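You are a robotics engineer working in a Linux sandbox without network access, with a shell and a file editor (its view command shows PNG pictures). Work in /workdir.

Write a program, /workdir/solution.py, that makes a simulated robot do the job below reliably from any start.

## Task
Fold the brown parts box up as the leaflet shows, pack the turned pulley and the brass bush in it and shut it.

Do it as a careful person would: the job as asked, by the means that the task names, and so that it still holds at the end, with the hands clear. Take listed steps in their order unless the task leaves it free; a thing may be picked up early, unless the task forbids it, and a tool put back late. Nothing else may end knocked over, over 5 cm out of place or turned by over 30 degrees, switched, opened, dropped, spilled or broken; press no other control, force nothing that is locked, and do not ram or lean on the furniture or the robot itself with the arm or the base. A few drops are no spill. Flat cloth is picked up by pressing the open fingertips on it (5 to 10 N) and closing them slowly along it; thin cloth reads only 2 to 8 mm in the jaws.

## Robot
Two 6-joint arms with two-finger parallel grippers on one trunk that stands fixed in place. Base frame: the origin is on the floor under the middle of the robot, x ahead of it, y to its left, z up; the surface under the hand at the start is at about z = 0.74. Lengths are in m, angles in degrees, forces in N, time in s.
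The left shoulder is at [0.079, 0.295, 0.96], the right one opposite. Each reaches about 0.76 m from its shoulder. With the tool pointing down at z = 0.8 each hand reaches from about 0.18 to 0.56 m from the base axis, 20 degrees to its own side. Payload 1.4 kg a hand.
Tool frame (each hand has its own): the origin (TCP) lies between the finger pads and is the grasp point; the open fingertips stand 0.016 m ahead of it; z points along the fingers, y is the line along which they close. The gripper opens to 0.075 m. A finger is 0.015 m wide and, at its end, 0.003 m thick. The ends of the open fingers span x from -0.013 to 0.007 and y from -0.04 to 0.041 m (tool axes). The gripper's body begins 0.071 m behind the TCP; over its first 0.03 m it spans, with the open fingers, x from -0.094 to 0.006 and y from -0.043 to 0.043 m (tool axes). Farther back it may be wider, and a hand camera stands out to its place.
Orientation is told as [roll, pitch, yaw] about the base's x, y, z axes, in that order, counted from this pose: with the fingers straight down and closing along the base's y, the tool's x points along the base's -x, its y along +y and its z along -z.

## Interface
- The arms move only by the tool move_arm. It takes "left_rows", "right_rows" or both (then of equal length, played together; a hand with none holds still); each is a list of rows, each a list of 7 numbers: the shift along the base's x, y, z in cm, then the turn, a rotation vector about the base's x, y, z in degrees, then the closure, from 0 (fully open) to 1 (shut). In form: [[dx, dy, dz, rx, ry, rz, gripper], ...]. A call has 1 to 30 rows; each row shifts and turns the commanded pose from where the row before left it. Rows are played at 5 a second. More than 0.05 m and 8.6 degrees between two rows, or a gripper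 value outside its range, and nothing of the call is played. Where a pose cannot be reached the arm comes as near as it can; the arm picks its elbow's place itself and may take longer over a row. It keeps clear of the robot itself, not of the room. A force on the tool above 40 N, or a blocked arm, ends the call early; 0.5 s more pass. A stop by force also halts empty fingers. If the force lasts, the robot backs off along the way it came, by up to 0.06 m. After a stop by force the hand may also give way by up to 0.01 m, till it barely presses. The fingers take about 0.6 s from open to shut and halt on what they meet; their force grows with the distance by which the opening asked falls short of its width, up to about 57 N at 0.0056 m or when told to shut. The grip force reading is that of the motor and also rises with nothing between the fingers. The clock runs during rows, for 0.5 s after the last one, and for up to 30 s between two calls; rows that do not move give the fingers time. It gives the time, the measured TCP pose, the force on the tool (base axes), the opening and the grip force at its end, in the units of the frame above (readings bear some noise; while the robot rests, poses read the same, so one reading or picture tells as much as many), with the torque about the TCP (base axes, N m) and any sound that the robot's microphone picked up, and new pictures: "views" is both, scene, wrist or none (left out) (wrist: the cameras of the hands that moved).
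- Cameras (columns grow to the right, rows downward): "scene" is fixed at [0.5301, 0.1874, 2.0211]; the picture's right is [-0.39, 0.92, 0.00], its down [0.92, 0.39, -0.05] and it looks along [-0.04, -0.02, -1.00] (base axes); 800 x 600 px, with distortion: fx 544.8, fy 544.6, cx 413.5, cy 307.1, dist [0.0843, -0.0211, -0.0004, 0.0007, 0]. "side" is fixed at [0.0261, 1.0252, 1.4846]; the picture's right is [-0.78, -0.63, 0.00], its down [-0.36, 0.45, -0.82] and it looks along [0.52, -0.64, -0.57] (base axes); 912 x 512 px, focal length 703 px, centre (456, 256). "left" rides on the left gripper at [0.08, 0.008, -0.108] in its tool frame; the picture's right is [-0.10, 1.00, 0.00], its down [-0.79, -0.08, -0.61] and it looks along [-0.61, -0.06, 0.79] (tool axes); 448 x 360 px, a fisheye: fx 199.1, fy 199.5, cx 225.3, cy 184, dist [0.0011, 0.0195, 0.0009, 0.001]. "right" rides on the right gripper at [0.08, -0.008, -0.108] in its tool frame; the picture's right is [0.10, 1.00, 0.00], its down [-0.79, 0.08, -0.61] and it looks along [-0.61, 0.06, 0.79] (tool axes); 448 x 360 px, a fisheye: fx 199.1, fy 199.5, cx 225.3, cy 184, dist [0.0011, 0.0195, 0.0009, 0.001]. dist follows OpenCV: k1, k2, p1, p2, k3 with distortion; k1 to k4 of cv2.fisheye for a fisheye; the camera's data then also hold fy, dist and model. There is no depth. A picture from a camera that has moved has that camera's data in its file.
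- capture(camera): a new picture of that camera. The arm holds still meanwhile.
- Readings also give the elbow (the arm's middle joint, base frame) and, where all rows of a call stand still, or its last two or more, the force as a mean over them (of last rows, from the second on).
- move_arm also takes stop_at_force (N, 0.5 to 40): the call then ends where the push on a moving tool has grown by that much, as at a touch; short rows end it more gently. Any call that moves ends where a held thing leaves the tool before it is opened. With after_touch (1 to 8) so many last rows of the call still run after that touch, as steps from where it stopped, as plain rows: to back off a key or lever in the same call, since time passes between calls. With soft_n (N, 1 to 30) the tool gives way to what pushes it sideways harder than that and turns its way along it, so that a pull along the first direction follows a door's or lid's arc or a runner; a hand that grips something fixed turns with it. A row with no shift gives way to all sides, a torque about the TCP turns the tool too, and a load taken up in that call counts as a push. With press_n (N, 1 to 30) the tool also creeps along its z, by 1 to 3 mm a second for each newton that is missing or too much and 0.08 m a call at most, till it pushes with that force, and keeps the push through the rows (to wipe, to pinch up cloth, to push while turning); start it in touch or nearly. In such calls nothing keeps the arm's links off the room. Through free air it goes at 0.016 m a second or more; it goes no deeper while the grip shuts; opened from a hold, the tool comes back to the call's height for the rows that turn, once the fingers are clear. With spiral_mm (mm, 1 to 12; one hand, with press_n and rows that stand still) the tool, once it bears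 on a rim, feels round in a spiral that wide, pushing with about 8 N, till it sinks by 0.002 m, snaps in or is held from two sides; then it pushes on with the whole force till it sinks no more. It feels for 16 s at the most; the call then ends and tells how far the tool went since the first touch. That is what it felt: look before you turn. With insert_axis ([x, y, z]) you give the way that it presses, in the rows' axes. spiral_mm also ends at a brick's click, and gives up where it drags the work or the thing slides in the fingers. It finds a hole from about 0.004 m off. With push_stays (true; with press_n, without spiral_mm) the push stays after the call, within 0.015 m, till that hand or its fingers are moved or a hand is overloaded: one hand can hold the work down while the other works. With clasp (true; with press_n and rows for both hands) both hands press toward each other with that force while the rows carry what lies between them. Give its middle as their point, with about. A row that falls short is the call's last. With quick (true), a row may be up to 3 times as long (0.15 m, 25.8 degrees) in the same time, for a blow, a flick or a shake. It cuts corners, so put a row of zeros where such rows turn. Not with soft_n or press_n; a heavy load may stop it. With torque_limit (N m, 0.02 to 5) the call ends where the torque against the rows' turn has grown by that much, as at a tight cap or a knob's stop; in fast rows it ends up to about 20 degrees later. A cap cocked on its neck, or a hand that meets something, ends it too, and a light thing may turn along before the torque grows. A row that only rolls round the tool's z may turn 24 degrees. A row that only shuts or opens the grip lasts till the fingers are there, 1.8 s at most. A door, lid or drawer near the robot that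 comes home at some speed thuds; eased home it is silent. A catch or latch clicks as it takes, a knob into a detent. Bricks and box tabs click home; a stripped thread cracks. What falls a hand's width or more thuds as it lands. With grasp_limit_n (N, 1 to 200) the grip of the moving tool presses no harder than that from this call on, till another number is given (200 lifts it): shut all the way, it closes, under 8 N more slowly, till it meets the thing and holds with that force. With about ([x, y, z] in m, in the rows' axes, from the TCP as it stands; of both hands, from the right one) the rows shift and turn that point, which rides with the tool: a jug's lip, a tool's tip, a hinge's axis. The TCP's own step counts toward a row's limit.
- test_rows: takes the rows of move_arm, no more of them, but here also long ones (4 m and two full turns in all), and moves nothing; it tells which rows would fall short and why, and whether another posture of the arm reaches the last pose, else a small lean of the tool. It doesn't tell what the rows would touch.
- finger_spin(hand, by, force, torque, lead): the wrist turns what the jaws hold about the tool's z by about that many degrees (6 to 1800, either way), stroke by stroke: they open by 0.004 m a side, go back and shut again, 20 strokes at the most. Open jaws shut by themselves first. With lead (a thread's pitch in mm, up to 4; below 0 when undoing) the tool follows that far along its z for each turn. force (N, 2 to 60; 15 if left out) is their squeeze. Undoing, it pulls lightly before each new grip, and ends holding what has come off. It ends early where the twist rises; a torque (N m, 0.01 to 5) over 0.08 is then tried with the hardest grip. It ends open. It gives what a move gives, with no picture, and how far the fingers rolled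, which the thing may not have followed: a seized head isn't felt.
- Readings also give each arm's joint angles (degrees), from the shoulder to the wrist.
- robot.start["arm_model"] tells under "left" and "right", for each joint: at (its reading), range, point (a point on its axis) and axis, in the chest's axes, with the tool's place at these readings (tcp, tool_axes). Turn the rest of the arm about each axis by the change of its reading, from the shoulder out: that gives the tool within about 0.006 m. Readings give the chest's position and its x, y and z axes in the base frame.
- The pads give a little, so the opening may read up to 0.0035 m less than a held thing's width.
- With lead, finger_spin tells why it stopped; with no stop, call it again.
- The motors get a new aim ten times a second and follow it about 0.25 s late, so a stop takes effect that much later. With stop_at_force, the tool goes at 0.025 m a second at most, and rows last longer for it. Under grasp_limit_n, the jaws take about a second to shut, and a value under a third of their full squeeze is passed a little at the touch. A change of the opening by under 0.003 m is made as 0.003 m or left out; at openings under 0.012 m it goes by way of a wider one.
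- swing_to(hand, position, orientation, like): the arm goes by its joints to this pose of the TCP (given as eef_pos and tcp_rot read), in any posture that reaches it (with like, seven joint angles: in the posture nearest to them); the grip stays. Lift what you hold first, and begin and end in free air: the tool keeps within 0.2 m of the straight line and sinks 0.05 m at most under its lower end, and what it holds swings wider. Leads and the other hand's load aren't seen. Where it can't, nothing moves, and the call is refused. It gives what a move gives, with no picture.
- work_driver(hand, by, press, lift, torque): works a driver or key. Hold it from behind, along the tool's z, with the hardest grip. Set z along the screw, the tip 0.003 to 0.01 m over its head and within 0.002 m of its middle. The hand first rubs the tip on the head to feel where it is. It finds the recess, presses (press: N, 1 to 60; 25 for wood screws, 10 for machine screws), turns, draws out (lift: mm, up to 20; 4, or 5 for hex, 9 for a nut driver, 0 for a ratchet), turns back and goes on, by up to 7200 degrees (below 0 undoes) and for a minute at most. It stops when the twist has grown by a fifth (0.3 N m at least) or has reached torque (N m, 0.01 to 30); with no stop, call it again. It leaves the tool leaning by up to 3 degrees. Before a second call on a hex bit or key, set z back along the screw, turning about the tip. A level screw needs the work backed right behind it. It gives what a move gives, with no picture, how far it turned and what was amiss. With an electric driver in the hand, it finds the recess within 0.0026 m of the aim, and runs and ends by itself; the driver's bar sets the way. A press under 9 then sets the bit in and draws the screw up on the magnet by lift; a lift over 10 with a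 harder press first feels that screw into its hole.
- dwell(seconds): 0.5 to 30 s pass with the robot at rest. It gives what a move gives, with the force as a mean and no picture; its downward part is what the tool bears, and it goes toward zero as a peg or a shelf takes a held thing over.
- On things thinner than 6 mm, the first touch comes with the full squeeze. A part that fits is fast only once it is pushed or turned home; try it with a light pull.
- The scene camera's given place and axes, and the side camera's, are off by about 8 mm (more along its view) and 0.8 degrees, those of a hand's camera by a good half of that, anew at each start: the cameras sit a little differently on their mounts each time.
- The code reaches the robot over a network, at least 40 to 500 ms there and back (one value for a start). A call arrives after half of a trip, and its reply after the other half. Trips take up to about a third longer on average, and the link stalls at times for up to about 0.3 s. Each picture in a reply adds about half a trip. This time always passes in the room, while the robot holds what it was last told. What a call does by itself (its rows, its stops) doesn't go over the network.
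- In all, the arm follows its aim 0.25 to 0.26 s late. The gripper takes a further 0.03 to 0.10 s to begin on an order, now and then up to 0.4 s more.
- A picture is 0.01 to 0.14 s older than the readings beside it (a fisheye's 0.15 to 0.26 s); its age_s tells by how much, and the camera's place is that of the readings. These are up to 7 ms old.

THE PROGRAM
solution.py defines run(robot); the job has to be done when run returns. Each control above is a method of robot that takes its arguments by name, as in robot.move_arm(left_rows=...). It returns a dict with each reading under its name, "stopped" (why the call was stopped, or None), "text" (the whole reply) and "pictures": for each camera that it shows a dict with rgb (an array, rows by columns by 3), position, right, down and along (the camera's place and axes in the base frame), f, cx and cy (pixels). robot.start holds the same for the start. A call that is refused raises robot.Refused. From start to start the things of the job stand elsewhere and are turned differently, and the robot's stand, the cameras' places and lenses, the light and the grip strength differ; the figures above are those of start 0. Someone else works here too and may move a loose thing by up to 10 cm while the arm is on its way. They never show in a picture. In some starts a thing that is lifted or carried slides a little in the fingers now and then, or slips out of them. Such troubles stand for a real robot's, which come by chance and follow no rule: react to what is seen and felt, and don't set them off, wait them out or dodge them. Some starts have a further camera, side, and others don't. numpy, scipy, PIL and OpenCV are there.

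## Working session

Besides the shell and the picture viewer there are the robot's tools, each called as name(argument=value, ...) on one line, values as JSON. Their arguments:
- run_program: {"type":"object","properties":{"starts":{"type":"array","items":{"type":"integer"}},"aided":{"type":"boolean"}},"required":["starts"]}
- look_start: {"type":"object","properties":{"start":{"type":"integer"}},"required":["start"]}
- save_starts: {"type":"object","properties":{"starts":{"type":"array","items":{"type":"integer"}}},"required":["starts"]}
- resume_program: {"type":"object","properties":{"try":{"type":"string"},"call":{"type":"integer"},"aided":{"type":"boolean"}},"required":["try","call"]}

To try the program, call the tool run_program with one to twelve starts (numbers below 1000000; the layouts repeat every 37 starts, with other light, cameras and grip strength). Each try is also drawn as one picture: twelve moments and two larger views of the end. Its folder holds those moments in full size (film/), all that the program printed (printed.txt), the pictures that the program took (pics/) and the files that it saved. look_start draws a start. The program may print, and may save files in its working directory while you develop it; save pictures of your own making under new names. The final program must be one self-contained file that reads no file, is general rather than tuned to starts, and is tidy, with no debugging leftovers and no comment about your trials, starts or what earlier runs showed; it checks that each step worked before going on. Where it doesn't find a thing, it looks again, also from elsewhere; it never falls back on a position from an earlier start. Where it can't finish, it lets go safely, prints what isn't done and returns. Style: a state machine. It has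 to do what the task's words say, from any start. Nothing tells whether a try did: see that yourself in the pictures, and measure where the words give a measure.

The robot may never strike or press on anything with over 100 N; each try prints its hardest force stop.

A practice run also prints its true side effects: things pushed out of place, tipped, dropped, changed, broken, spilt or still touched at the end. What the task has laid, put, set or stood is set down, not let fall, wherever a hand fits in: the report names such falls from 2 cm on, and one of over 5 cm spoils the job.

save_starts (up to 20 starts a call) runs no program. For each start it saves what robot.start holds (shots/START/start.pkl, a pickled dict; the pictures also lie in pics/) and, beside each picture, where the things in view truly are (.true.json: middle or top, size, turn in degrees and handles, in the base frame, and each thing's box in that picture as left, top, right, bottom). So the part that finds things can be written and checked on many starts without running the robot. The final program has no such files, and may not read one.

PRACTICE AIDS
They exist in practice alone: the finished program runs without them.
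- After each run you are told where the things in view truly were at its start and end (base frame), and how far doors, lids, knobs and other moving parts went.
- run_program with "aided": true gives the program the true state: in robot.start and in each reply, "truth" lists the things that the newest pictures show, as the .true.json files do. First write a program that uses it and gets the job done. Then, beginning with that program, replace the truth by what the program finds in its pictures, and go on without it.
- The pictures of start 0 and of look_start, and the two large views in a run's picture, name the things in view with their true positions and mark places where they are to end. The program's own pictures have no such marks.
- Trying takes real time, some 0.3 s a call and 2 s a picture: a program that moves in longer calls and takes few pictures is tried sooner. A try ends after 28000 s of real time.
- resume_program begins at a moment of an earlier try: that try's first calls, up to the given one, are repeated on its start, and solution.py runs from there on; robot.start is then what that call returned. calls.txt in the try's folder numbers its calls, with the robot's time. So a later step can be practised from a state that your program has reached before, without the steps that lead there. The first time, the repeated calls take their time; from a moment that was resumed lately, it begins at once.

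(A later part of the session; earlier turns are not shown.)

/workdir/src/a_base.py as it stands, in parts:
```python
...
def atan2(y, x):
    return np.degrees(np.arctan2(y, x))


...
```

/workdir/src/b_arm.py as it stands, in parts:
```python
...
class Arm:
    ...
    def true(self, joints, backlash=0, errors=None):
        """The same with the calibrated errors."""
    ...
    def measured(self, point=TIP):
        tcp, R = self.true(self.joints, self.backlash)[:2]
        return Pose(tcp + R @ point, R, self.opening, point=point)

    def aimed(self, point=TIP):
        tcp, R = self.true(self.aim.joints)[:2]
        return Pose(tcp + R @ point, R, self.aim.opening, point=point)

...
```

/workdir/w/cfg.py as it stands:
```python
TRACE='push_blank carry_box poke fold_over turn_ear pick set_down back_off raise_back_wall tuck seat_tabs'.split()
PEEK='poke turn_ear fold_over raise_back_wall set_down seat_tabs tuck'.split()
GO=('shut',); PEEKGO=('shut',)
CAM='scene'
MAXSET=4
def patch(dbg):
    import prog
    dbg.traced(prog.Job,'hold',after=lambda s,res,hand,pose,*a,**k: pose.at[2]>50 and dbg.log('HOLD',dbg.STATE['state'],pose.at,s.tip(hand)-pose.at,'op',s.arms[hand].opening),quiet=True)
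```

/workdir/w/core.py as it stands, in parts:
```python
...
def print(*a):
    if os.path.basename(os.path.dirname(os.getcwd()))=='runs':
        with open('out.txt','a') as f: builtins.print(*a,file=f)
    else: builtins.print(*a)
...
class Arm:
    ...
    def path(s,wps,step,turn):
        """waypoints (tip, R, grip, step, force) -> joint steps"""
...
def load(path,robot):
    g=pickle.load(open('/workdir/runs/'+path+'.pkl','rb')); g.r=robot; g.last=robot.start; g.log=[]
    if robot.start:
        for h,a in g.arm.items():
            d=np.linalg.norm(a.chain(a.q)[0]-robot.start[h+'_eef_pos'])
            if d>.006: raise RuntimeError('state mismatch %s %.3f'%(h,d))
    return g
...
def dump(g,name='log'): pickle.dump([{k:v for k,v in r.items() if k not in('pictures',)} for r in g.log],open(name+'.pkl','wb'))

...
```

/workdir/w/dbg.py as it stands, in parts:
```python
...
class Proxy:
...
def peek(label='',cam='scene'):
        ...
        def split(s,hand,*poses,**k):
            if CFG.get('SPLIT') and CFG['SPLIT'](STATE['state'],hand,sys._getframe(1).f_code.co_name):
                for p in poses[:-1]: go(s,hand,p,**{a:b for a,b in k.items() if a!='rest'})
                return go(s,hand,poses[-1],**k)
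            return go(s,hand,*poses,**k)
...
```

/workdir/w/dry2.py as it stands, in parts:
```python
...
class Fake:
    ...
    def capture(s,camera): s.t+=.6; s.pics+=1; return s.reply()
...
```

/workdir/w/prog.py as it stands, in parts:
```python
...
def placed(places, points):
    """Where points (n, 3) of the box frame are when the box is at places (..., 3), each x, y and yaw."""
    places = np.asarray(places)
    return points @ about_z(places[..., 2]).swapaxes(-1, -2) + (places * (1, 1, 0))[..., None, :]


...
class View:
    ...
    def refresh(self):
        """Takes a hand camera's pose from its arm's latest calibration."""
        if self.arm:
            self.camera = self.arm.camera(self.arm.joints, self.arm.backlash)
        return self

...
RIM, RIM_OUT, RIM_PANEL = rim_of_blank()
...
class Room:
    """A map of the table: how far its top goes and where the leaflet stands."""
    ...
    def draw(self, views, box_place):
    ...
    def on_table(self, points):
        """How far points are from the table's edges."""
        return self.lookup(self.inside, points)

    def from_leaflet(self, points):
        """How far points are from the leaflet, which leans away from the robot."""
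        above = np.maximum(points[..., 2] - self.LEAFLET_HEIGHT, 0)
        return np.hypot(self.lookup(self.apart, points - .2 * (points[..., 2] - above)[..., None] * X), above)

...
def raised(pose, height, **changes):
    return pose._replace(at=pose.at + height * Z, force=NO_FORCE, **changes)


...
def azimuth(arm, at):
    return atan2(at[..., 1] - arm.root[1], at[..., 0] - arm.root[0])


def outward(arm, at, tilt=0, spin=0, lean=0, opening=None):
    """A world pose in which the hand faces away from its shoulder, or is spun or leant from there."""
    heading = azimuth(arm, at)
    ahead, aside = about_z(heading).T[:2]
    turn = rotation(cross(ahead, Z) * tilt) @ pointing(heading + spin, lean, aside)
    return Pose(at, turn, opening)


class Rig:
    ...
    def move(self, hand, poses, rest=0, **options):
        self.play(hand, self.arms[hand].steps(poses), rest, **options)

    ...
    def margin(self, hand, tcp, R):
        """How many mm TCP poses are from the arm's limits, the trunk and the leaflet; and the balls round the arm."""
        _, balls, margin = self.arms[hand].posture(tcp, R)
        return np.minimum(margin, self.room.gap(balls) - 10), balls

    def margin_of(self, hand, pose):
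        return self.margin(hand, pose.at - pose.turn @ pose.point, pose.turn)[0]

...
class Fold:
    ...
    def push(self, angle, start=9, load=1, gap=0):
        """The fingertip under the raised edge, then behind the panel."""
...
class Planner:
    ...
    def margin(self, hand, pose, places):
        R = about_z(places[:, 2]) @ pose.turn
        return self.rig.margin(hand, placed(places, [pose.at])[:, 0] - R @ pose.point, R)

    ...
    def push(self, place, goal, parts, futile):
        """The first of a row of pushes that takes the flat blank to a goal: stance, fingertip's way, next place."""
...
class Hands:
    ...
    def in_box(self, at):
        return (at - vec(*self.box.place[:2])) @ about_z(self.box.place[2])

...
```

```bash
cd /workdir; for s in 3721 3732; do grep "TRUE set_down" runs/112_start$s/out.txt | tail -1 | cut -c1-150; done; echo; awk '$1>=52 && $1<=80' runs/112_start3718/out.txt | cut -c1-170; echo; awk '$1>=56 && $1<=125' runs/112_start3729/out.txt | cut -c1-170; head -3 runs/112_start3718/calls.txt | cut -c1-300; ls runs/112_start3718 | grep -v "^v\|^s_"
```

```text
 532 1166.9  TRUE set_down    p[328.0 -61.0 11.0] b[390.0 -63.0 12.0]
 567 1247.7  TRUE set_down    p[314.0 -63.0 11.0] b[379.0 -61.0 12.0]

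  54  123.1 set_down bush [370.5 -158.1 8.5] [540.0 -240.0 8.5] 30
  61  132.5  TRUE set_down    p[339.0 -358.0 8.0] b[547.0 -238.0 9.0]
  61  132.5 ===== place
  64  140.3 locate v25 l OK  m196 c0.01 s0.00 [378.1 255.1 -164.4] mv [-0.2 1.5 -0.1] err [-6.9 0.1 -0.5]
  64  140.3 push_blank [385.0 0.0 -90.0]
  67  145.4  locate v26 l OK L m182 c0.02 s0.00 [376.9 252.7 -164.5] mv [-1.2 -2.3 -0.2] err [-8.1 -2.3 -0.6]
  68  150.4  STOPPED stopped in row 18 (left hand): the force on the tool passed its limit at 40 N (the readings are from after the stop); the commanded pose is now the m
  68  150.4 SETBACK stopped in row 18 (left hand): the force on the tool passed its limit at 40 N (the readings are from after the stop); the commanded pose is now the me
  69  150.4 TRUE setback [390.0 236.0 -160.9]  
  69  150.4 back_off
  76  160.8 ===== place
  79  165.6 locate v27 l OK  m200 c0.01 s0.00 [388.2 233.8 -162.0] mv [11.3 -18.9 2.6] err [-6.8 -0.2 -0.3]
  79  165.6 push_blank [385.0 0.0 -90.0]

  61  116.1  TRUE set_down    p[457.0 -358.0 8.0] b[298.0 -382.0 9.0]
  61  116.1 ===== place
  64  124.1 locate v23 l OK  m176 c0.01 s0.00 [394.3 -33.7 -108.2] mv [0.6 -0.5 0.1] err [14.3 6.3 1.2]
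  64  124.1 push_blank [365.0 -40.0 -90.0]
  67  128.0  locate v24 l OK L m144 c0.01 s0.00 [391.4 -34.1 -108.5] mv [-3.0 -0.4 -0.3] err [11.4 5.9 0.8]
  72  138.2  locate v25 l OK  m179 c0.01 s0.00 [386.2 -49.4 -110.0] mv [17.2 4.0 -6.2] err [15.2 7.6 1.3]
  72  138.2 push_blank [365.0 -40.0 -90.0]
  76  151.7  locate v26 r OK L m104 c0.01 s0.00 [392.6 -49.7 -110.2] mv [6.4 -0.2 -0.2] err [21.6 7.3 1.1]
  77  154.2  STOPPED stopped in row 6 (right hand): the force on the tool passed its limit at 40 N (the readings are from after the stop); the commanded pose is now the m
  77  154.2 SETBACK stopped in row 6 (right hand): the force on the tool passed its limit at 40 N (the readings are from after the stop); the commanded pose is now the me
  78  154.2 TRUE setback [374.0 -56.0 -111.3]  
  78  154.2 back_off
  85  167.9 ===== place
  88  174.7 locate v27 l OK  m172 c0.01 s0.00 [388.0 -50.0 -110.2] mv [-4.5 -0.3 0.0] err [14.0 6.0 1.1]
  88  174.7 push_blank [365.0 -40.0 -90.0]
  91  186.6  locate v28 r OK L m170 c0.01 s0.00 [388.6 -51.6 -110.2] mv [0.5 -1.6 0.0] err [14.6 4.4 1.1]
  95  197.1  locate v29 r OK  m194 c0.01 s0.00 [379.4 -30.6 -100.7] mv [-1.2 3.6 -3.2] err [13.4 7.4 1.0]
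  95  197.1 push_blank [365.0 -40.0 -90.0]
  98  207.9  locate v30 l OK L m98 c0.01 s0.01 [381.3 -28.8 -100.4] mv [1.9 1.8 0.3] err [15.3 9.2 1.2]
 103  218.1  locate v31 l OK  m176 c0.01 s0.00 [382.4 -30.7 -100.2] mv [22.6 5.0 -5.5] err [16.4 7.3 1.4]
 103  218.1 push_blank [365.0 -40.0 -90.0]
 106  223.1  locate v32 l OK  m75 c0.01 s0.00 [376.6 -32.5 -100.5] mv [-5.8 -1.8 -0.3] err [10.6 5.5 1.1]
 110  233.1  locate v33 l OK  m175 c0.01 s0.00 [358.2 -38.7 -97.5] mv [-0.0 -3.3 -2.7] err [15.2 6.3 1.1]
 113  237.8 locate v34 l OK L m128 c0.01 s0.00 [356.5 -39.3 -97.8] mv [-1.7 -0.6 -0.2] err [13.5 5.7 0.9]
 115  241.6 locate v35 l OK L m155 c0.01 s0.00 [356.9 -39.3 -97.7] mv [0.4 0.0 0.1] err [13.9 5.7 1.0]
 117  246.6 locate v36 l OK L m140 c0.01 s0.00 [356.9 -39.1 -97.6] mv [0.0 0.2 0.0] err [13.9 5.9 1.0]
 119  252.0 locate v37 l OK L m174 c0.01 s0.00 [357.2 -39.3 -97.7] mv [0.3 -0.3 -0.0] err [14.2 5.7 1.0]
 121  255.2 locate v38 l OK L m140 c0.01 s0.00 [357.5 -39.4 -97.6] mv [0.3 -0.0 0.1] err [14.5 5.6 1.0]
 123  259.4 locate v39 l OK L m198 c0.01 s0.00 [357.5 -39.3 -97.6] mv [-0.0 0.1 0.0] err [14.5 5.7 1.0]
1 1.8 s move_arm
2 4.2 s move_arm
3 6.7 s move_arm
calls.txt
film
film.png
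out.txt
pics
printed.txt
prog_used.txt
solution.py
```

```bash
cd /workdir; cat > /tmp/p.py <<'E'
import sys,pickle; sys.path.insert(0,'/workdir/w')
import dbg,prog; from prog import *
np.set_printoptions(precision=1,suppress=True,linewidth=160)
for f in sys.argv[1:]:
    job,state,c=pickle.load(open('/workdir/runs/'+f,'rb'))
    st,way,after=job.planner.push(job.box.place,job.planner.places['sides'],list(job.parts.values()),job.futile)
    print(f,job.box.place,st,'after',after); print(way[:,:2].ravel(), 'box',job.in_box(way[:2])[:,:2].ravel())
    arm=job.arms[st[0]]
    print(' on_table',job.room.on_table(way),'leaf',job.room.from_leaflet(way),'margin',[round(job.rig.margin_of(st[0],outward(arm,at,st[1],st[2]))) for at in way],'az',azimuth(arm,way),'course',atan2(*(way[-1]-way[0])[1::-1]))
    print(' errors',arm.errors)
E
python3 /tmp/p.py 112_start3718/s_64.pkl 112_start3729/s_72.pkl 112_start3729/s_88.pkl 112_start3729/s_64.pkl 112_start3729/s_95.pkl 112_start3729/s_103.pkl; ls runs/112_start3729/film
```

```text
112_start3718/s_64.pkl [ 378.1  255.1 -164.4] ('left', -22, 0) after [ 411.3  151.6 -139.8]
[253.5 431.6 258.6 413.3 246.4 372.6 238.6 330.7 235.4 288.3 236.7 245.8] box [  72.5 -203.6   72.5 -184.6]
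 on_table [100.  110.  100.   90.   90.   90.6] leaf [360.  350.1 363.5 380.1 383.3 390.5] margin [50, 53, 39, 29, 26, 29] az [ 34.3  29.7  21.3   9.8  -3.8 -17.1] course -95.14372366324172
 errors [ 0.6  0.2 -0.8  1.8  0.3 -2.5  0.   0.   0.4 -0.2 -0.1 -0.  -0.  -0.1 -0.   0.4  0.3  0.  -1.3  2.3  0.5  0.1 -0.2  0.1 -0.4 -2.  -0.4  0.4]
112_start3729/s_72.pkl [ 386.2  -49.4 -110. ] ('right', 35, 65) after [ 364.   -50.8 -104.3]
[648.  -15.6 629.  -16.  622.5 -10.1 615.9  -4.3 609.1   1.2 602.2   6.6] box [-121.4  234.4 -114.5  216.7]
 on_table [250.  269.3 276.6 274.6 284.4 292.7] leaf [178.9 197.  202.5 199.2 204.  192.4] margin [14, 32, 35, 38, 41, 45] az [25.8 26.5 27.3 28.  28.7 29.5] course 154.0283086227925
 errors [ 0.9 -0.3  0.1 -4.6 -0.5  0.7  0.  -0.   0.4 -0.1 -0.  -0.  -0.1 -0.   0.   0.1  0.4 -0.4  5.6  5.4 -6.6 -0.4 -0.4 -0.9 -1.2  1.9 -0.1  0. ]
112_start3729/s_88.pkl [ 388.   -50.  -110.2] ('right', 18, 65) after [380.6 -34.2 -97.5]
[ 595.7 -229.6  598.1 -210.8  605.2 -194.8  611.4 -178.4  616.7 -161.7  621.  -144.7] box [ 96.9 257.   78.4 252.7]
 on_table [274.6 278.9 270.7 271.7 264.8 269.3] leaf [347.1 332.4 311.1 304.1 282.8 269.1] margin [56, 51, 41, 32, 23, 14] az [ 7.5  9.4 10.9 12.4 13.9 15.5] course 73.4300676360669
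 errors [ 0.8 -0.2  0.1 -4.7 -0.5  0.7  0.   0.   0.3 -0.1 -0.  -0.  -0.1 -0.   0.   0.1  0.4 -0.4  5.6  5.5 -6.8 -0.4 -0.4 -0.9 -1.2  1.8  0.2 -0.3]
112_start3729/s_64.pkl [ 394.3  -33.7 -108.2] ('left', 18, 0) after [ 369.   -53.4 -103.8]
[553.1  85.6 539.4  72.4 530.9  70.4 522.4  68.3 513.9  66.  505.5  63.5] box [-162.8  113.6 -146.1  104.7]
 on_table [335.4 349.3 359.  368.8 378.5 380. ] leaf [110.  130.  130.  130.  130.4 140.4] margin [26, 43, 46, 46, 47, 49] az [-23.5 -25.4 -26.  -26.6 -27.3 -28. ] course -155.15781597038304
 errors [-1.2  0.8 -0.1 -1.7 -0.2  0.9  0.   0.   0.2 -0.2 -0.1 -0.  -0.1 -0.1 -0.   0.   0.5  0.2 -4.3  0.5 -0.1  0.3 -1.1  0.9  1.  -0.5  0.7  0.2]
112_start3729/s_95.pkl [ 379.4  -30.6 -100.7] ('left', 35, 0) after [359.8 -35.7 -94.7]
[629.6  59.5 610.9  56.1 603.6  61.  596.2  65.7 588.7  70.2 581.1  74.5] box [-134.9  229.2 -128.1  211.4]
 on_table [260. 280. 290. 290. 300. 310.] leaf [152.3 145.6 143.2 133.4 131.5 130.4] margin [30, 46, 40, 36, 36, 36] az [-22.9 -23.9 -23.7 -23.6 -23.5 -23.4] course 162.76915877080802
 errors [-1.2  0.7 -0.1 -1.7 -0.1  0.9  0.   0.   0.3 -0.1 -0.1 -0.  -0.1 -0.1 -0.   0.   0.5  0.2 -4.4  0.5  0.   0.3 -1.1  0.9  1.  -0.5  0.7  0.3]
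112_start3729/s_103.pkl [ 382.4  -30.7 -100.2] ('left', 35, 65) after [358.2 -35.5 -94.9]
[637.3  32.9 618.6  29.3 611.1  33.8 603.5  38.1 595.7  42.2 587.9  46.2] box [-107.8  239.6 -100.9  221.9]
 on_table [250.8 270.7 280.7 290.2 290.2 300. ] leaf [172.6 177.2 174.6 162.8 162.8 151.3] margin [25, 30, 30, 21, 22, 15] az [-24.8 -25.9 -25.8 -25.7 -25.7 -25.7] course 164.96229638107997
 errors [-1.2  0.7 -0.  -1.7 -0.2  0.9  0.  -0.   0.2 -0.1 -0.1 -0.  -0.1 -0.1 -0.   0.   0.4  0.2 -4.4  0.4  0.1  0.3 -1.1  0.9  1.  -0.6  0.6  0.4]
00_0s.png
01_107s.png
02_282s.png
03_582s.png
04_838s.png
05_1126s.png
06_1343s.png
07_1349s.png
08_1367s.png
09_1373s.png
10_1378s.png
11_1409s.png
```

```bash
cd /workdir; cat > w/cfg.py <<'E'
TRACE=[]
PEEK=[]
GO=(); PEEKGO=()
RESUME='/workdir/runs/112_start3729/s_76.pkl'
MAXSET=0
def script(job,dbg):
    import prog, numpy as np
    from prog import vec,pointing,Y,Z,Pose,raised,shifted,outward,Setback
    arm=job.arms['right']
    def show(l):
        r=dbg.STATE['reply']
        dbg.log(l,arm.measured().at,'aim',arm.aimed().at,'J',arm.joints,'aimJ',arm.aim.joints,'F',np.array(r['right_contact_force']),'T',np.array(r['right_wrist_torque'])*10)
    p=outward(arm,vec(648,-15.6),35,65,opening=0)
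    dbg.log('margins',[float(job.rig.margin_of('right',raised(p,z))) for z in (0,30,60)],arm.aimed().at,arm.low,arm.high)
    dbg.log('balls',job.rig.margin('right',p.at-p.turn@p.point,p.turn)[1][:9,2],job.rig.margin('right',p.at-p.turn@p.point,p.turn)[1][9:18,2])
    try:
        for z in 70,50,35,25,18,12,8,4,0:
            job.rig.move('right',[raised(p,z,step=20)],rest=1); show(z)
    except Setback as e: show(e)
    for c in 'scene','right','left': job.rig.robot.capture(camera=c)
    dbg.peek()
E
./build
```

```text
(no output)
```

resume_program(try="112_start3729", call=76, aided=true)

```text
start 3729: the program ran to its end; ended at 170 s after 13 calls; force stops 0; side effects: none; picture: runs/113_start3729/film.png
truly, at the start (base frame, m): brown parts box middle [0.38, -0.04, 0.741], turned -109.0 degrees; turned pulley middle [0.439, -0.313, 0.748], turned -30.0 degrees; brown parts box inside top [0.381, -0.04, 0.743], turned -109.0 degrees; brass bush middle [0.318, -0.257, 0.749], turned 129.0 degrees; leaflet middle [0.524, 0.401, 0.873], turned -104.0 degrees; brown parts box right side middle [0.34, -0.154, 0.741], turned to -0.0 degrees (shut 90.0, open 0.0); brown parts box right back ear middle [0.423, -0.182, 0.741], turned to 0.0 degrees (shut 90.0, open 0.0); brown parts box right front ear middle [0.257, -0.124, 0.741], turned to -0.0 degrees (shut 90.0, open 0.0); brown parts box right lid wing middle [0.513, -0.201, 0.741], turned to 0.0 degrees (shut 90.0, open 0.0); brown parts box left front ear middle [0.337, 0.103, 0.741], turned to -0.0 degrees (shut 90.0, open 0.0); brown parts box back wall middle [0.466, -0.07, 0.741], turned to -0.0 degrees (shut 90.0, open 0.0); brown parts box front wall middle [0.294,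 -0.01, 0.741], turned to -0.0 degrees (shut 90.0, open 0.0); brown parts box wall top middle [0.264, 0.001, 0.741], turned to -0.0 degrees (shut 90.0, open 0.0); brown parts box lid middle [0.546, -0.098, 0.741], turned to -0.0 degrees (shut 90.0, open 0.0); brown parts box left side middle [0.42, 0.074, 0.741], turned to -0.0 degrees (shut 90.0, open 0.0); brown parts box inner wall middle [0.234, 0.012, 0.741], turned to -0.0 degrees (shut 90.0, open 0.0)
truly, at the end (base frame, m): brown parts box middle [0.371, -0.057, 0.742], turned -111.0 degrees; turned pulley middle [0.457, -0.358, 0.748], turned -35.0 degrees; brown parts box inside top [0.372, -0.057, 0.743], turned -111.0 degrees; brass bush middle [0.298, -0.382, 0.749], turned 76.0 degrees; brown parts box left lid wing middle [0.577, -0.021, 0.742], turned to 0.0 degrees (shut 90.0, open 0.0); brown parts box lid flap middle [0.61, -0.15, 0.742], turned to 0.0 degrees (shut 90.0, open 0.0); brown parts box lid middle [0.535, -0.121, 0.742], turned to 0.0 degrees (shut 90.0, open 0.0); brown parts box left back ear middle [0.496, 0.024, 0.742], turned to 0.0 degrees (shut 90.0, open 0.0); brown parts box back wall middle [0.455, -0.089, 0.742], turned to -0.0 degrees (shut 90.0, open 0.0); brown parts box left side middle [0.415, 0.056, 0.742], turned to -0.0 degrees (shut 90.0, open 0.0); brown parts box right lid wing middle [0.499, -0.222, 0.742], turned to 0.0 degrees (shut 90.0, open 0.0); brown parts box right back ear middle [0.409, -0.201, 0.742], turned to 0.0 degrees (shut 90.0, open 0.0); leaflet middle [0.524, 0.401, 0.873], turned -104.0 degrees; brown parts box left front ear middle [0.333, 0.088, 0.742], turned to 0.0 degrees (shut 90.0, open 0.0); brown parts box right side middle [0.327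, -0.169, 0.742], turned to 0.0 degrees (shut 90.0, open 0.0); brown parts box front wall middle [0.286, -0.024, 0.742], turned to 0.0 degrees (shut 90.0, open 0.0)
truly, parts that move: brown parts box right side turns from 90 (shut) to 0 (open) degrees: -0 at the start, -0 to -0 on the way, 0 at the end; brown parts box right back ear turns from 90 (shut) to 0 (open) degrees: 0 at the start, 0 to 0 on the way, 0 at the end; brown parts box right front ear turns from 90 (shut) to 0 (open) degrees: -0 at the start, -0 to -0 on the way, 0 at the end; brown parts box right lid wing turns from 90 (shut) to 0 (open) degrees: 0 at the start, 0 to 0 on the way, 0 at the end; brown parts box left front ear turns from 90 (shut) to 0 (open) degrees: -0 at the start, -0 to -0 on the way, 0 at the end; brown parts box back wall turns from 90 (shut) to 0 (open) degrees: -0 at the start, -0 to -0 on the way, -0 at the end; brown parts box front wall turns from 90 (shut) to 0 (open) degrees: -0 at the start, -0 to -0 on the way, 0 at the end; brown parts box wall top turns from 90 (shut) to 0 (open) degrees: -0 at the start, -0 to -0 on the way, -0 at the end
```

```bash
cd /workdir; cut -c13-250 runs/113_start3729/out.txt; ls runs/113_start3729/pics | tail -8; sed -n 72,79p runs/112_start3729/calls.txt
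```

```text
margins (14.4,13.4,10.7) [648.4 -15.6 99.7] [-148.0 -88.0 2.0 -88.0 2.0 -118.0] [173.0 118.0 175.0 88.0 178.0 118.0]
balls [6.6 51.6 62.0 21.0 91.7 55.5 115.8 39.1 109.8] [153.1 86.0 102.9 183.3 120.8 187.2 211.7 220.8 251.4]
70 [644.8 -14.1 72.6] aim [648.0 -15.6 70.0] J [29.3 70.3 37.2 41.3 92.5 -62.1] aimJ [28.8 72.2 34.0 43.0 92.3 -62.2] F [-2.6 -1.3 0.0] T [0.4 0.2 0.1]
50 [635.0 -20.4 33.3] aim [648.0 -15.6 50.0] J [29.3 72.5 40.4 39.1 92.5 -62.1] aimJ [28.9 73.1 36.7 39.4 92.3 -62.2] F [-4.6 -2.2 -0.5] T [0.2 -0.3 -0.2]
35 [641.2 -17.0 28.3] aim [648.0 -15.6 35.0] J [29.2 73.9 39.4 37.3 92.5 -62.2] aimJ [28.9 74.1 38.0 37.0 92.4 -62.2] F [-2.4 -0.9 -0.2] T [0.2 0.1 0.1]
25 [642.1 -16.7 18.3] aim [648.0 -15.6 25.0] J [29.2 75.1 39.3 36.0 92.5 -62.1] aimJ [28.9 75.0 38.6 35.6 92.4 -62.2] F [-2.0 -1.8 1.0] T [0.2 0.2 0.1]
18 [643.4 -15.9 15.0] aim [648.0 -15.6 18.0] J [29.2 75.3 39.8 34.9 92.5 -62.1] aimJ [28.9 75.6 38.9 34.6 92.4 -62.2] F [-1.8 -0.8 2.1] T [-0.1 0.5 -0.5]
12 [644.9 -15.1 12.3] aim [648.0 -15.6 12.0] J [29.2 75.6 40.2 33.7 92.5 -62.1] aimJ [28.9 76.2 39.0 33.9 92.4 -62.2] F [-2.3 -1.6 0.6] T [0.3 0.5 0.1]
8 [645.3 -14.7 9.5] aim [648.0 -15.6 8.0] J [29.2 75.8 40.6 32.9 92.5 -62.1] aimJ [28.9 76.7 39.1 33.4 92.4 -62.2] F [-0.4 -1.1 0.8] T [0.0 0.4 -0.2]
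4 [644.9 -15.2 3.6] aim [648.0 -15.6 4.0] J [29.2 76.5 40.3 32.6 92.5 -62.1] aimJ [28.9 77.1 39.1 32.9 92.4 -62.2] F [-1.3 -0.5 0.4] T [-0.1 0.3 0.0]
0 [645.4 -15.1 1.1] aim [648.0 -15.6 -0.0] J [29.2 76.9 40.2 32.3 92.6 -62.1] aimJ [28.9 77.5 39.1 32.5 92.4 -62.2] F [-1.9 -0.2 2.0] T [0.3 0.2 -0.1]
TRUE  [371.0 -57.0 -111.3]  
END setbacks {} real 17 s cpu 9 s
108_scene.json
108_scene.png
109_right.json
109_right.png
110_left.json
110_left.png
111_scene.json
111_scene.png
72 138.3 s capture
73 143.8 s move_arm
74 150.5 s move_arm
75 151.7 s move_arm
76 151.8 s capture
77 154.2 s move_arm
78 154.3 s capture
79 155.8 s move_arm
```

```bash
cd /workdir; cat > w/leaf.py <<'E'
import sys,pickle,glob; sys.path.insert(0,'/workdir/w')
import dbg,prog
for d in sys.argv[1:]:
    last=None; out=[]
    for p in sorted(glob.glob(d+'/v*.pkl')):
        t=(pickle.load(open(p,'rb')).get('truth') or {}).get('leaflet')
        if t:
            now=(*[round(v*1e3) for v in t['centre']],t['yaw'])
            if now!=last: out.append((prev if last else '',p[-8:-4],now)); last=now
            prev=p[-8:-4]
    if len(out)!=1: print(d,out)
E
python3 w/leaf.py runs/112_* runs/108_*; awk '$1>=145 && $1<=175' runs/112_start3712/out.txt | cut -c1-190
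```

```text
runs/112_start3700 []
runs/112_start3706 []
runs/112_start3709 []
runs/112_start3726 []
runs/112_start3729 [('', 'v001', (524, 401, 873, -104.0)), ('v069', 'v077', (523, 406, 873, -105.0))]
runs/112_start3732 [('', 'v003', (598, 380, 873, -85.0)), ('v071', 'v097', (573, 441, 873, -95.0))]
runs/108_start26 []
 153  342.7  locate v45 l OK  m151 c0.02 s0.02 [391.3 5.6 -94.2] mv [0.4 -0.2 0.1] err [-1.7 13.6 2.4] | rs86 | T rs88
 154  342.7  TRUE fold_over   rs88 rfe-17 rbe-17
 154  342.7 ===== ears
 154  342.7 turn_ear 1 -1
 157  348.7   locate v46 l OK  m61 c0.01 s0.05 [410.4 -4.5 -93.3] mv [19.1 -10.1 0.8] err [17.4 3.5 3.3] | rfe-24 | T rfe-17
 159  352.9   STOPPED stopped in row 1 (left hand): the arm was blocked (hand on something outside); the commanded pose is now the measured one
 159  352.9 SETBACK stopped in row 1 (left hand): the arm was blocked (hand on something outside); the commanded pose is now the measured one @ enter:1744 ears:1844 turn_ear:1584 hold:1455 m
 160  352.9 TRUE setback   
 160  352.9 back_off
 164  359.3  STOPPED stopped (left hand): the arm was blocked; the commanded pose is now the measured one
 167  365.9 ===== ears
 167  365.9 carry_box [385.0 0.0 -90.0]
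 170  370.0  locate v47 r OK  m138 c0.01 s0.01 [391.1 3.7 -94.2] mv [-19.3 8.2 -0.9] err [-1.9 11.7 2.4]
```

```bash
cd /workdir; sed -n '/ v71 /,/ v97 /p' runs/112_start3732/out.txt | grep -v TRUE | cut -c1-100 | head -70; echo; sed -n '/ v69 /,/ v77 /p' runs/112_start3729/out.txt | grep -v TRUE | cut -c1-120
```

```text
 308  692.9  locate v71 r OK  m194 c0.01 s0.00 [368.9 2.2 -90.2] mv [0.6 2.0 0.7] err [0.9 4.2 0.2] 
 311  699.1 ===== front_wall
 311  699.1 carry_box [360.0 -60.0 0.0]
 314  704.0  locate v72 r OK  m142 c0.01 s0.00 [368.0 -1.7 -90.8] mv [-0.9 -3.9 -0.5] err [0.0 0.3 -
 321  718.5  locate v73 r OK  m171 c0.00 s0.00 [358.3 -54.4 -0.3] mv [-1.7 5.6 -0.3] err [-0.7 2.6 -
 324  726.3  locate v74 l OK  m181 c0.01 s0.00 [357.4 -55.8 -0.6] mv [-0.8 -1.4 -0.2] err [-1.6 1.2 
 328  735.4 locate v75 r OK  m166 c0.01 s0.00 [358.2 -55.0 -0.2] mv [0.8 0.9 0.3] err [-0.8 2.0 0.1]
 328  735.4 poke right inner wall 85 11 4
 337  756.6 locate v76 r OK  m111 c0.02 s0.00 [358.7 -56.7 -0.5] mv [0.5 -1.7 -0.3] err [-0.3 0.3 -0
 347  793.8 locate v77 r OK  m120 c0.03 s0.00 [357.7 -56.0 -0.3] mv [-1.0 0.7 0.2] err [-1.3 1.0 -0.
 348  798.0 ===== roll
 350  799.6  locate v78 l OK  m189 c0.01 s0.00 [358.1 -56.7 -0.4] mv [0.4 -0.7 -0.1] err [-0.9 1.3 -
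 367  826.5 seat_tabs
 371  832.4   STOPPED stopped in row 3 (right hand): the held thing left the tool; the commanded pos
 383  855.2   TEXT heard: click, click
 391  867.1 locate v79 r OK  m134 c0.01 s0.00 [359.2 -56.1 -0.0] mv [1.0 0.6 0.4] err [0.2 1.9 -0.0]
 391  867.1 ===== wings
 391  867.1 carry_box [245.0 -40.0 -100.0]
 394  872.7  locate v80 r OK  m119 c0.01 s0.00 [359.4 -54.6 -0.2] mv [0.2 1.5 -0.2] err [0.4 3.4 -0.
 401  887.9  locate v81 r OK  m159 c0.00 s0.00 [245.4 -41.2 -99.4] mv [0.4 -1.2 0.6] err [0.4 1.8 -0
 401  887.9 fold_over left left wing
 404  893.2   locate v82 r OK  m126 c0.01 s0.00 [245.7 -41.7 -99.3] mv [0.3 -0.5 0.1] err [0.7 1.3 -
 408  902.4  locate v83 l OK  m103 c0.01 s0.00 [246.2 -41.8 -99.1] mv [0.5 -0.1 0.2] err [0.2 0.2 -0
 408  902.4  poke left left wing 33 9
 428  951.5  locate v84 r OK  m125 c0.00 s0.00 [245.9 -41.5 -98.9] mv [-0.3 0.3 0.3] err [-1.1 0.5 0
 429  951.5 fold_over right right wing
 432  960.5   locate v85 l OK  m134 c0.01 s0.01 [246.3 -41.8 -99.1] mv [0.4 -0.3 -0.2] err [-0.7 0.2
 436  969.8  locate v86 r OK  m100 c0.01 s0.00 [248.3 -40.9 -99.6] mv [2.0 0.9 -0.5] err [1.3 1.1 -0
 436  969.8  poke right right wing 33 9
 456 1018.4  locate v87 l OK  m107 c0.00 s0.00 [248.2 -40.9 -99.8] mv [-0.2 -0.0 -0.2] err [0.2 2.1 
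 457 1018.4 ===== flap
 457 1018.4 carry_box [355.0 -65.0 0.0]
 460 1028.0  locate v88 r OK  m101 c0.01 s0.00 [249.9 -41.8 -99.3] mv [1.7 -0.9 0.5] err [1.9 1.2 0.
 467 1042.8  locate v89 r OK  m161 c0.00 s0.00 [353.1 -64.0 -0.2] mv [-1.9 1.0 -0.2] err [-0.9 2.0 -
 467 1042.8 fold_over left flap
 470 1047.9   locate v90 r OK  m131 c0.01 s0.00 [352.9 -64.2 -0.1] mv [-0.3 -0.2 0.1] err [-1.1 1.8 
 474 1056.4  locate v91 l OK  m81 c0.01 s0.00 [352.3 -64.5 -0.6] mv [-0.5 -0.3 -0.5] err [-1.7 1.5 -
 474 1056.4  poke left flap 33 14
 494 1105.2  locate v92 l OK  m170 c0.00 s0.00 [354.0 -64.2 -0.1] mv [1.7 0.3 0.5] err [0.0 1.8 0.0]
 495 1105.2 ===== back_wall
 498 1112.6  locate v93 r OK  m155 c0.00 s0.00 [353.6 -64.3 -0.0] mv [-0.4 -0.1 0.1] err [-0.4 1.7 -
 500 1117.3  HOLD back_wall [0.0 -59.0 61.0] [-0.7 -1.2 -4.3] op 7.0
 500 1117.3 raise_back_wall
 502 1120.3  locate v94 l OK  m159 c0.01 s0.00 [354.7 -65.7 -0.3] mv [1.1 -1.4 -0.3] err [0.7 -0.7 -
 520 1171.6 locate v95 l OK  m207 c0.00 s0.00 [351.5 -59.0 -1.1] mv [-3.2 6.7 -0.7] err [-2.5 2.0 -0
 520 1171.6 ===== pack
 523 1183.4 locate v96 r OK  m138 c0.00 s0.04 [353.3 -59.5 -0.5] mv [1.8 -0.5 0.6] err [-0.7 1.5 -0.
 526 1188.2 spot v97 pulley OK 0.80 [326.6 -358.7] err [-1.4 0.3]

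 316  729.3  locate v69 r OK  m205 c0.01 s0.00 [365.2 -21.5 -89.5] mv [-2.6 0.4 -0.1] err [14.2 7.5 1.2] | lbe84 | T lbe
 319  737.1 ===== front_wall
 319  737.1 carry_box [360.0 -80.0 0.0]
 322  742.1  locate v70 r OK  m176 c0.01 s0.00 [364.8 -24.1 -90.0] mv [-0.4 -2.6 -0.5] err [13.8 4.9 0.8]
 329  756.7  locate v71 r OK  m167 c0.00 s0.00 [356.8 -78.7 -0.1] mv [-3.2 1.3 -0.1] err [13.8 6.3 1.1]
 332  765.6  locate v72 l OK  m153 c0.01 s0.00 [356.9 -80.0 -0.2] mv [0.1 -1.3 -0.1] err [13.9 5.0 1.0]
 336  774.5 locate v73 r OK  m163 c0.01 s0.00 [357.8 -79.7 -0.2] mv [0.9 0.2 0.1] err [14.8 5.3 1.0]
 336  774.5 poke right inner wall 85 11 4
 345  796.2 locate v74 r OK  m105 c0.01 s0.00 [357.5 -81.4 -0.2] mv [-0.3 -1.6 -0.0] err [14.5 3.6 0.9] | wt44 | T wt41
 355  834.1 locate v75 r OK  m111 c0.03 s0.00 [357.7 -81.5 -0.0] mv [0.1 -0.1 0.1] err [14.7 4.5 1.0] | fw47 wt45 | T fw
 356  838.3 ===== roll
 358  840.2  locate v76 l OK  m179 c0.00 s0.00 [358.1 -80.6 -0.1] mv [0.4 0.9 -0.0] err [15.1 5.4 1.0]
 371  861.8  STOPPED stopped in row 1 (right hand): the held thing left the tool; the commanded pose is now the measured
 373  864.3  STOPPED stopped in row 1 (right hand): the held thing left the tool; the commanded pose is now the measured
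 377  870.6 seat_tabs
 394  896.2   TEXT heard: click, click
 402  910.2 locate v77 r OK  m142 c0.00 s0.00 [356.8 -79.2 0.6] mv [-1.3 1.5 0.6] err [12.8 5.8 1.5] | fw90 wt82 iw98 | 
```

View /workdir/runs/112_start3732/film.png

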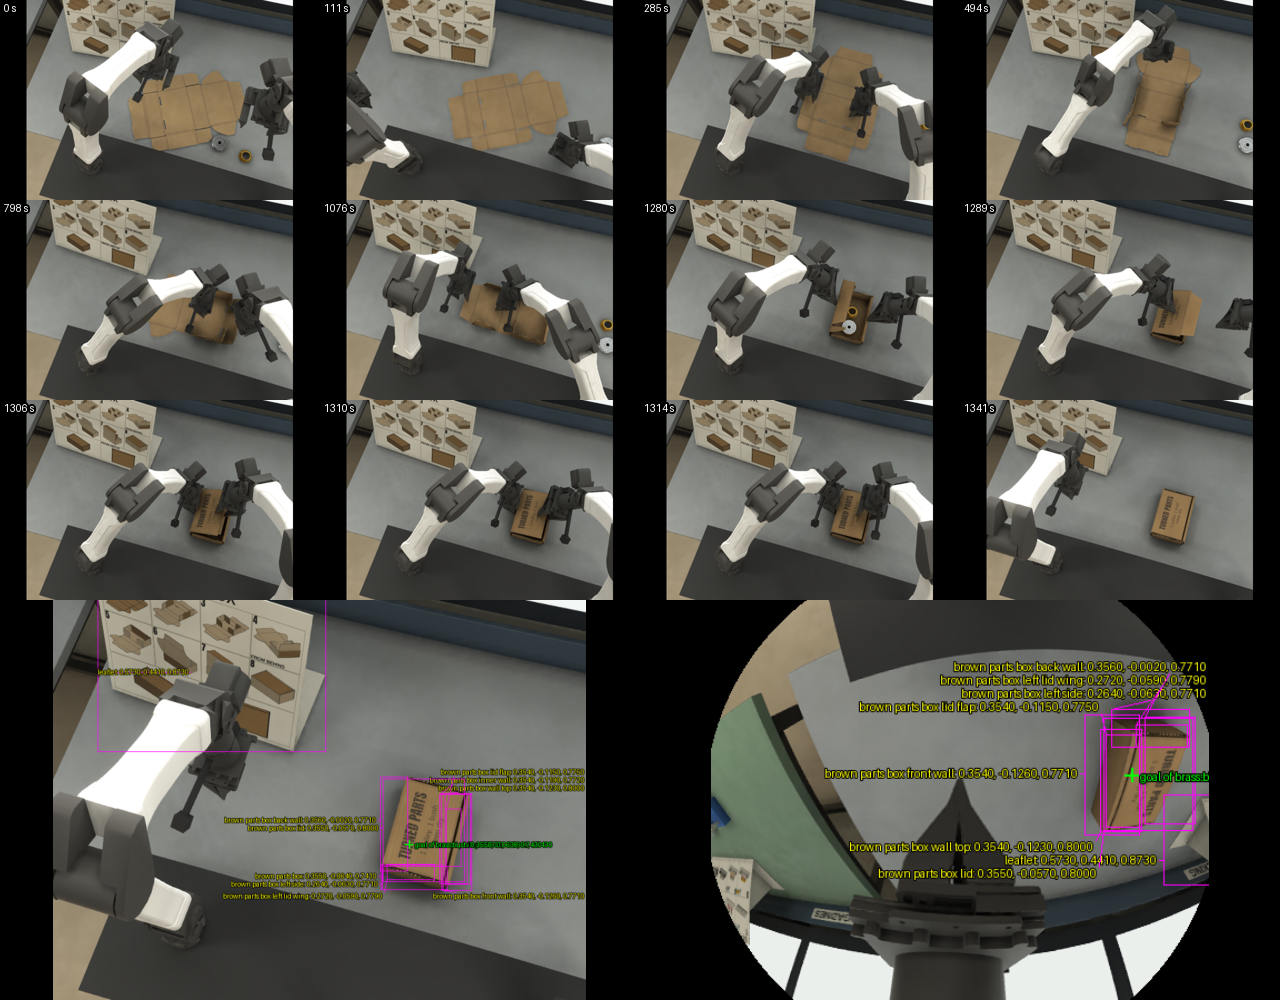

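```bash
cd /workdir; ls shots | tr '\n' ' '; echo; python3 - <<'E'
import json,glob
for s in range(37):
    for f in glob.glob(f'/workdir/shots/{s}/pics/*.true.json'):
        T=json.load(open(f)); T=T if isinstance(T,list) else T.get('things',T)
        l=[t for t in T if t['name']=='leaflet']
        if l:
            t=l[0]; print(s,t['centre'],t.get('size'),t['yaw'],t.get('tilt'), end=' | '); break
E
echo; cat w/dry2.py
```

```text
0 1 10 11 12 13 14 15 16 17 18 19 2 20 21 22 23 24 25 26 27 28 29 3 30 31 32 33 34 35 36 37 38 39 4 5 6 7 8 9 
5 [0.626, 0.488, 0.873] [0.42, 0.193, 0.265] -104.0 0 | 17 [0.652, 0.522, 0.873] [0.42, 0.193, 0.265] -108.0 0 | 29 [0.524, 0.401, 0.873] [0.42, 0.193, 0.265] -104.0 0 | 
"""dry run of the program with an ideal fake robot and no vision"""
import sys,pickle,time,traceback; sys.path.insert(0,'/workdir/w')
import prog,geo,numpy as np
from prog import *
class Fake:
    class Refused(Exception): pass
    def __init__(s,i):
        s.start=pickle.load(open(f'/workdir/shots/{i}/start.pkl','rb')); s.t=0; s.n=0; s.pics=0; s.mingap=(999,''); s.job=None; s.cmd={}; s.low={}; s.openings={h:75 for h in HANDS}
    def reply(s,**k):
        r=dict(s.start,stopped=None,text='heard: click, click',time=s.t); s.n+=1
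        for h,a in s.job.arms.items():
            p,R=a.chain(a.aim.joints)[:2]; R=R@DOWN
            r[h+'_eef_pos']=(p+TABLE_TOP)/1e3; r[h+'_tcp_rot']=[atan2(R[2,1],R[2,2]),atan2(-R[2,0],np.hypot(*R[:2,0])),atan2(R[1,0],R[0,0])]
            j=np.zeros(7); j[a.JOINTS]=a.aim.joints; r[h+'_joint angles']=j
            o=a.aim.opening
            if o<2:
                o=2; tip=a.aimed().at
                for f in traceback.walk_stack(None):
                    if f[0].f_code.co_name in('pick','set_down'): o=f[0].f_locals['part'].width
            r[h+'_opening']=o/1e3
        return r
    def move_arm(s,left_rows=None,right_rows=None,**k):
        for rows in left_rows,right_rows:
            if rows is not None:
                rows=np.array(rows); assert 1<=len(rows)<=30 and norm(rows[:,:3]).max()<5 and norm(rows[:,3:6]).max()<8.6 and 0<=rows[:,6].min() and rows[:,6].max()<=1
                n=len(rows)
        B=[]
        for h,rows in ('left',left_rows),('right',right_rows):
            a=s.job.arms[h]; p,R=s.cmd.setdefault(h,a.reading); L=[]
            for row in np.array(rows if rows is not None else [[0.]*7]):
                p,R=p+row[:3]*10,rotation(row[3:6])@R; L.append((p,R))
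            s.cmd[h]=p,R; B.append(a.unfold(*map(np.array,zip(*L)))[1])
            if rows is not None:
                e,a.errors=a.errors,0*a.errors; m=a.posture(*map(np.array,zip(*L)))[2].min(); a.errors=e; lf=s.job.room.gap(B[-1]).min()
                for v,kind in (m,'body'),(lf-5,'leaflet'):
                    if v<-3:
                        w=' '.join([f[0].f_code.co_name+':%d'%f[1] for f in traceback.walk_stack(None) if 'prog' in f[0].f_code.co_filename and f[0].f_code.co_name not in('play','move','go','run','enter','<genexpr>','fly')][:2])
                        s.low[h[0],kind,w]=min(round(v),s.low.get((h[0],kind,w),0))
        g=gap_between(*B).min()
        where=[f[0].f_code.co_name+':%d'%f[1] for f in traceback.walk_stack(None) if 'prog' in f[0].f_code.co_filename and f[0].f_code.co_name not in('play','move','go','run','enter','<genexpr>')][:3]
        if g<s.mingap[0]: s.mingap=(round(g),where)
        if g<22 and 'g' in sys.argv:
            G=norm(B[0][:,:,None]-B[1][:,None])-RADII[:,None]-RADII; print('   gap %.0f'%g,[int(k) for k in np.unravel_index(G.argmin(),G.shape)],len(G),where)
        s.t+=n/5+.9; return s.reply()
    def dwell(s,seconds): s.t+=seconds; return s.reply()
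    def capture(s,camera): s.t+=.6; s.pics+=1; return s.reply()
    def swing_to(s,**k): return s.reply()
def main(i,verbose=False,real=None):
    T=geo.things(i); b=T['brown parts box']; true=np.r_[np.array(b['centre'][:2])*1e3,b['yaw']]
    parts={k:np.array(T[n]['centre'])*(1e3,1e3,0) for k,n in (('pulley','turned pulley'),('bush','brass bush'))}
    r=Fake(i); job=r.job=Job(r); V=[View(r.start['pictures'][k]) for k in ('scene','left','right')]
    draw=job.room.draw; job.room.draw=lambda views,place: draw(V*2,true)
    if real:
        c=[l.split()[0] for l in open(real+'/out.txt') if '===== clear' in l][0]; old=pickle.load(open(real+'/s_%s.pkl'%c,'rb'))[0]
        old.room.draw([v.refresh() for v in old.views],old.box.place); job.room.inside,job.room.apart=old.room.inside,old.room.apart; job.room.draw=lambda *a:None; true=old.box.place
        for h in HANDS: job.arms[h].errors=old.arms[h].errors
    job.view=lambda hand: (r.capture(hand),(lambda v:(setattr(v,'arm',job.arms[hand]),v)[1])(copy(V[1])))[1]
    job.box.search=lambda views:[true]
    def locate(view,guesses=({},),calibrate=False):
        job.box.lessons[view.arm.hand]+=1
        for n in guesses[0]: job.box.angles.setdefault(n,0)
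        return True
    job.box.locate=locate
    job.spot_part=lambda view,part,*a,**k: parts[part.name]
    sd=job.set_down
    def set_down(part,start,end,*a): sd(part,start,end,*a); parts[part.name]=end.at*(1,1,0); info.append('set %s %s'%(part.name[0],np.rint(end.at[:2])))
    job.set_down=set_down; info=[]; cnt=Counter()
    for n in 'push_blank','carry_box':
        def w(*a,f=getattr(job,n),n=n): cnt[n]+=1; f(*a); verbose and print(n,np.rint(job.box.place))
        setattr(job,n,w)
    en=job.enter
    def enter(state):
        if verbose: print(state,round(r.t),r.n,r.mingap); r.mingap=(999,'')
        try: return en(state)
        except Setback as e:
            info.append('SETBACK %s %s @%s'%(state,e,' '.join('%s:%d'%(f.name,f.lineno) for f in traceback.extract_tb(e.__traceback__) if 'prog' in f.filename))); return 'done'
    job.enter=enter; t=time.time()
    import io,contextlib
    with contextlib.redirect_stdout(sys.stdout if verbose else io.StringIO()): job.run()
    bad=[x.replace('enter:','').replace('SETBACK ','') for x in info if 'SETBACK' in x]
    if r.low: print(i,'LOW',*['%s %s %s %d;'%(*k,v) for k,v in r.low.items()],flush=True)
    if verbose or bad or r.mingap[0]<10 or cnt['push_blank']>6: print(i,np.rint(true),*cnt.values(),'t%d'%r.t,r.mingap if r.mingap[0]<10 else '',*(info if verbose else bad),flush=True)
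    if verbose and job.planner: print({k:(np.rint(v),job.planner.shortfall(k,v[None])) for k,v in job.planner.places.items()})
    return job
if __name__=='__main__':
    ids=[int(a) for a in sys.argv[1:] if a.isdigit()]
    reals=[a.split('_') for a in sys.argv[1:] if '_' in a]
    for r_,s in reals: main(int(s)%37,'v' in sys.argv,'/workdir/runs/%03d_start%s'%(int(r_),s))
    for i in ids or (() if reals else range(37)): main(i,'v' in sys.argv)
```

```bash
cd /workdir; cat > w/leafall.py <<'E'
import sys,pickle,glob,os,json; sys.path.insert(0,'/workdir/w')
import dbg,prog
from prog import *
# true leaflet per layout, first sighting
L={}
for d in sorted(glob.glob('runs/*'))[::-1]:
    k=int(d.split('start')[1])%37
    if k in L: continue
    for p in sorted(glob.glob(d+'/v*.pkl'))[:40]:
        try: t=(pickle.load(open(p,'rb')).get('truth') or {}).get('leaflet')
        except Exception: continue
        if t: L[k]=(t['centre'][0]*1e3,t['centre'][1]*1e3,t['yaw']); break
json.dump(L,open('w/leaflets.json','w')); print(sorted((k,*[round(x) for x in v]) for k,v in L.items()))
E
timeout 550 python3 w/leafall.py
```

```text
[(1, 646, 473, -85), (2, 676, 612, -89), (3, 674, 495, -90), (4, 630, 581, -97), (5, 626, 488, -104), (7, 688, 537, -95), (8, 729, 530, -88), (11, 820, 455, -88), (12, 701, 555, -97), (14, 194, 751, -41), (15, 580, 574, -102), (16, 726, 414, -89), (17, 652, 522, -108), (18, 701, 481, -84), (20, 707, 488, -99), (21, 718, 593, -91), (22, 730, 467, -94), (23, 744, 441, -86), (24, 524, 603, -104), (25, 725, 558, -97), (27, 593, 540, -74), (28, 672, 637, -92), (29, 524, 401, -104), (30, 655, 449, -79), (31, 705, 495, -96), (32, 598, 380, -85), (33, 694, 599, -99), (34, 281, 675, -47), (35, 628, 592, -94), (36, 755, 485, -92)]
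```

```bash
cd /workdir; cat > w/leafmap.py <<'E'
import sys,pickle,glob,os,json; sys.path.insert(0,'/workdir/w')
import dbg,prog
from prog import *
L={int(k):v for k,v in json.load(open('w/leaflets.json')).items()}
ims=[]
for d in sys.argv[1:]:
    d='runs/'+d; k=int(d.split('start')[1])%37
    c=[l.split()[0] for l in open(d+'/out.txt') if '===== clear' in l][0]; job=pickle.load(open(d+'/s_%s.pkl'%c,'rb'))[0]
    room=Room(); room.draw([v.refresh() for v in job.views],job.box.place)
    im=np.zeros(room.SHAPE+(3,),np.uint8); im[room.inside>0]=110; im[room.apart==0]=(60,60,220)
    im=cv2.resize(im,None,fx=4,fy=4,interpolation=cv2.INTER_NEAREST)
    px=lambda P: np.rint(((P[:,:2]-room.CORNER)/10+.5)[:,::-1]*4).astype(np.int32)
    if k in L: cv2.polylines(im,[px(placed(np.array(L[k]),np.array([(-210,-96.5,0),(210,-96.5,0),(210,96.5,0),(-210,96.5,0)])))],True,(0,255,0))
    for p in px(placed(job.box.place,RIM)): cv2.circle(im,tuple(map(int,p)),1,(0,160,255),-1)
    im=im[::-1,::-1][:,:420].copy(); cv2.putText(im,d[5:],(5,15),0,.5,(255,255,255)); ims.append(im)
while len(ims)%3: ims.append(0*ims[0])
cv2.imwrite('/tmp/m.png',np.vstack([np.hstack(ims[k:k+3]) for k in range(0,len(ims),3)]))
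E
python3 w/leafmap.py 112_start3732 112_start3729 112_start3703 112_start3718 108_start30 108_start27
```

```text
(no output)
```

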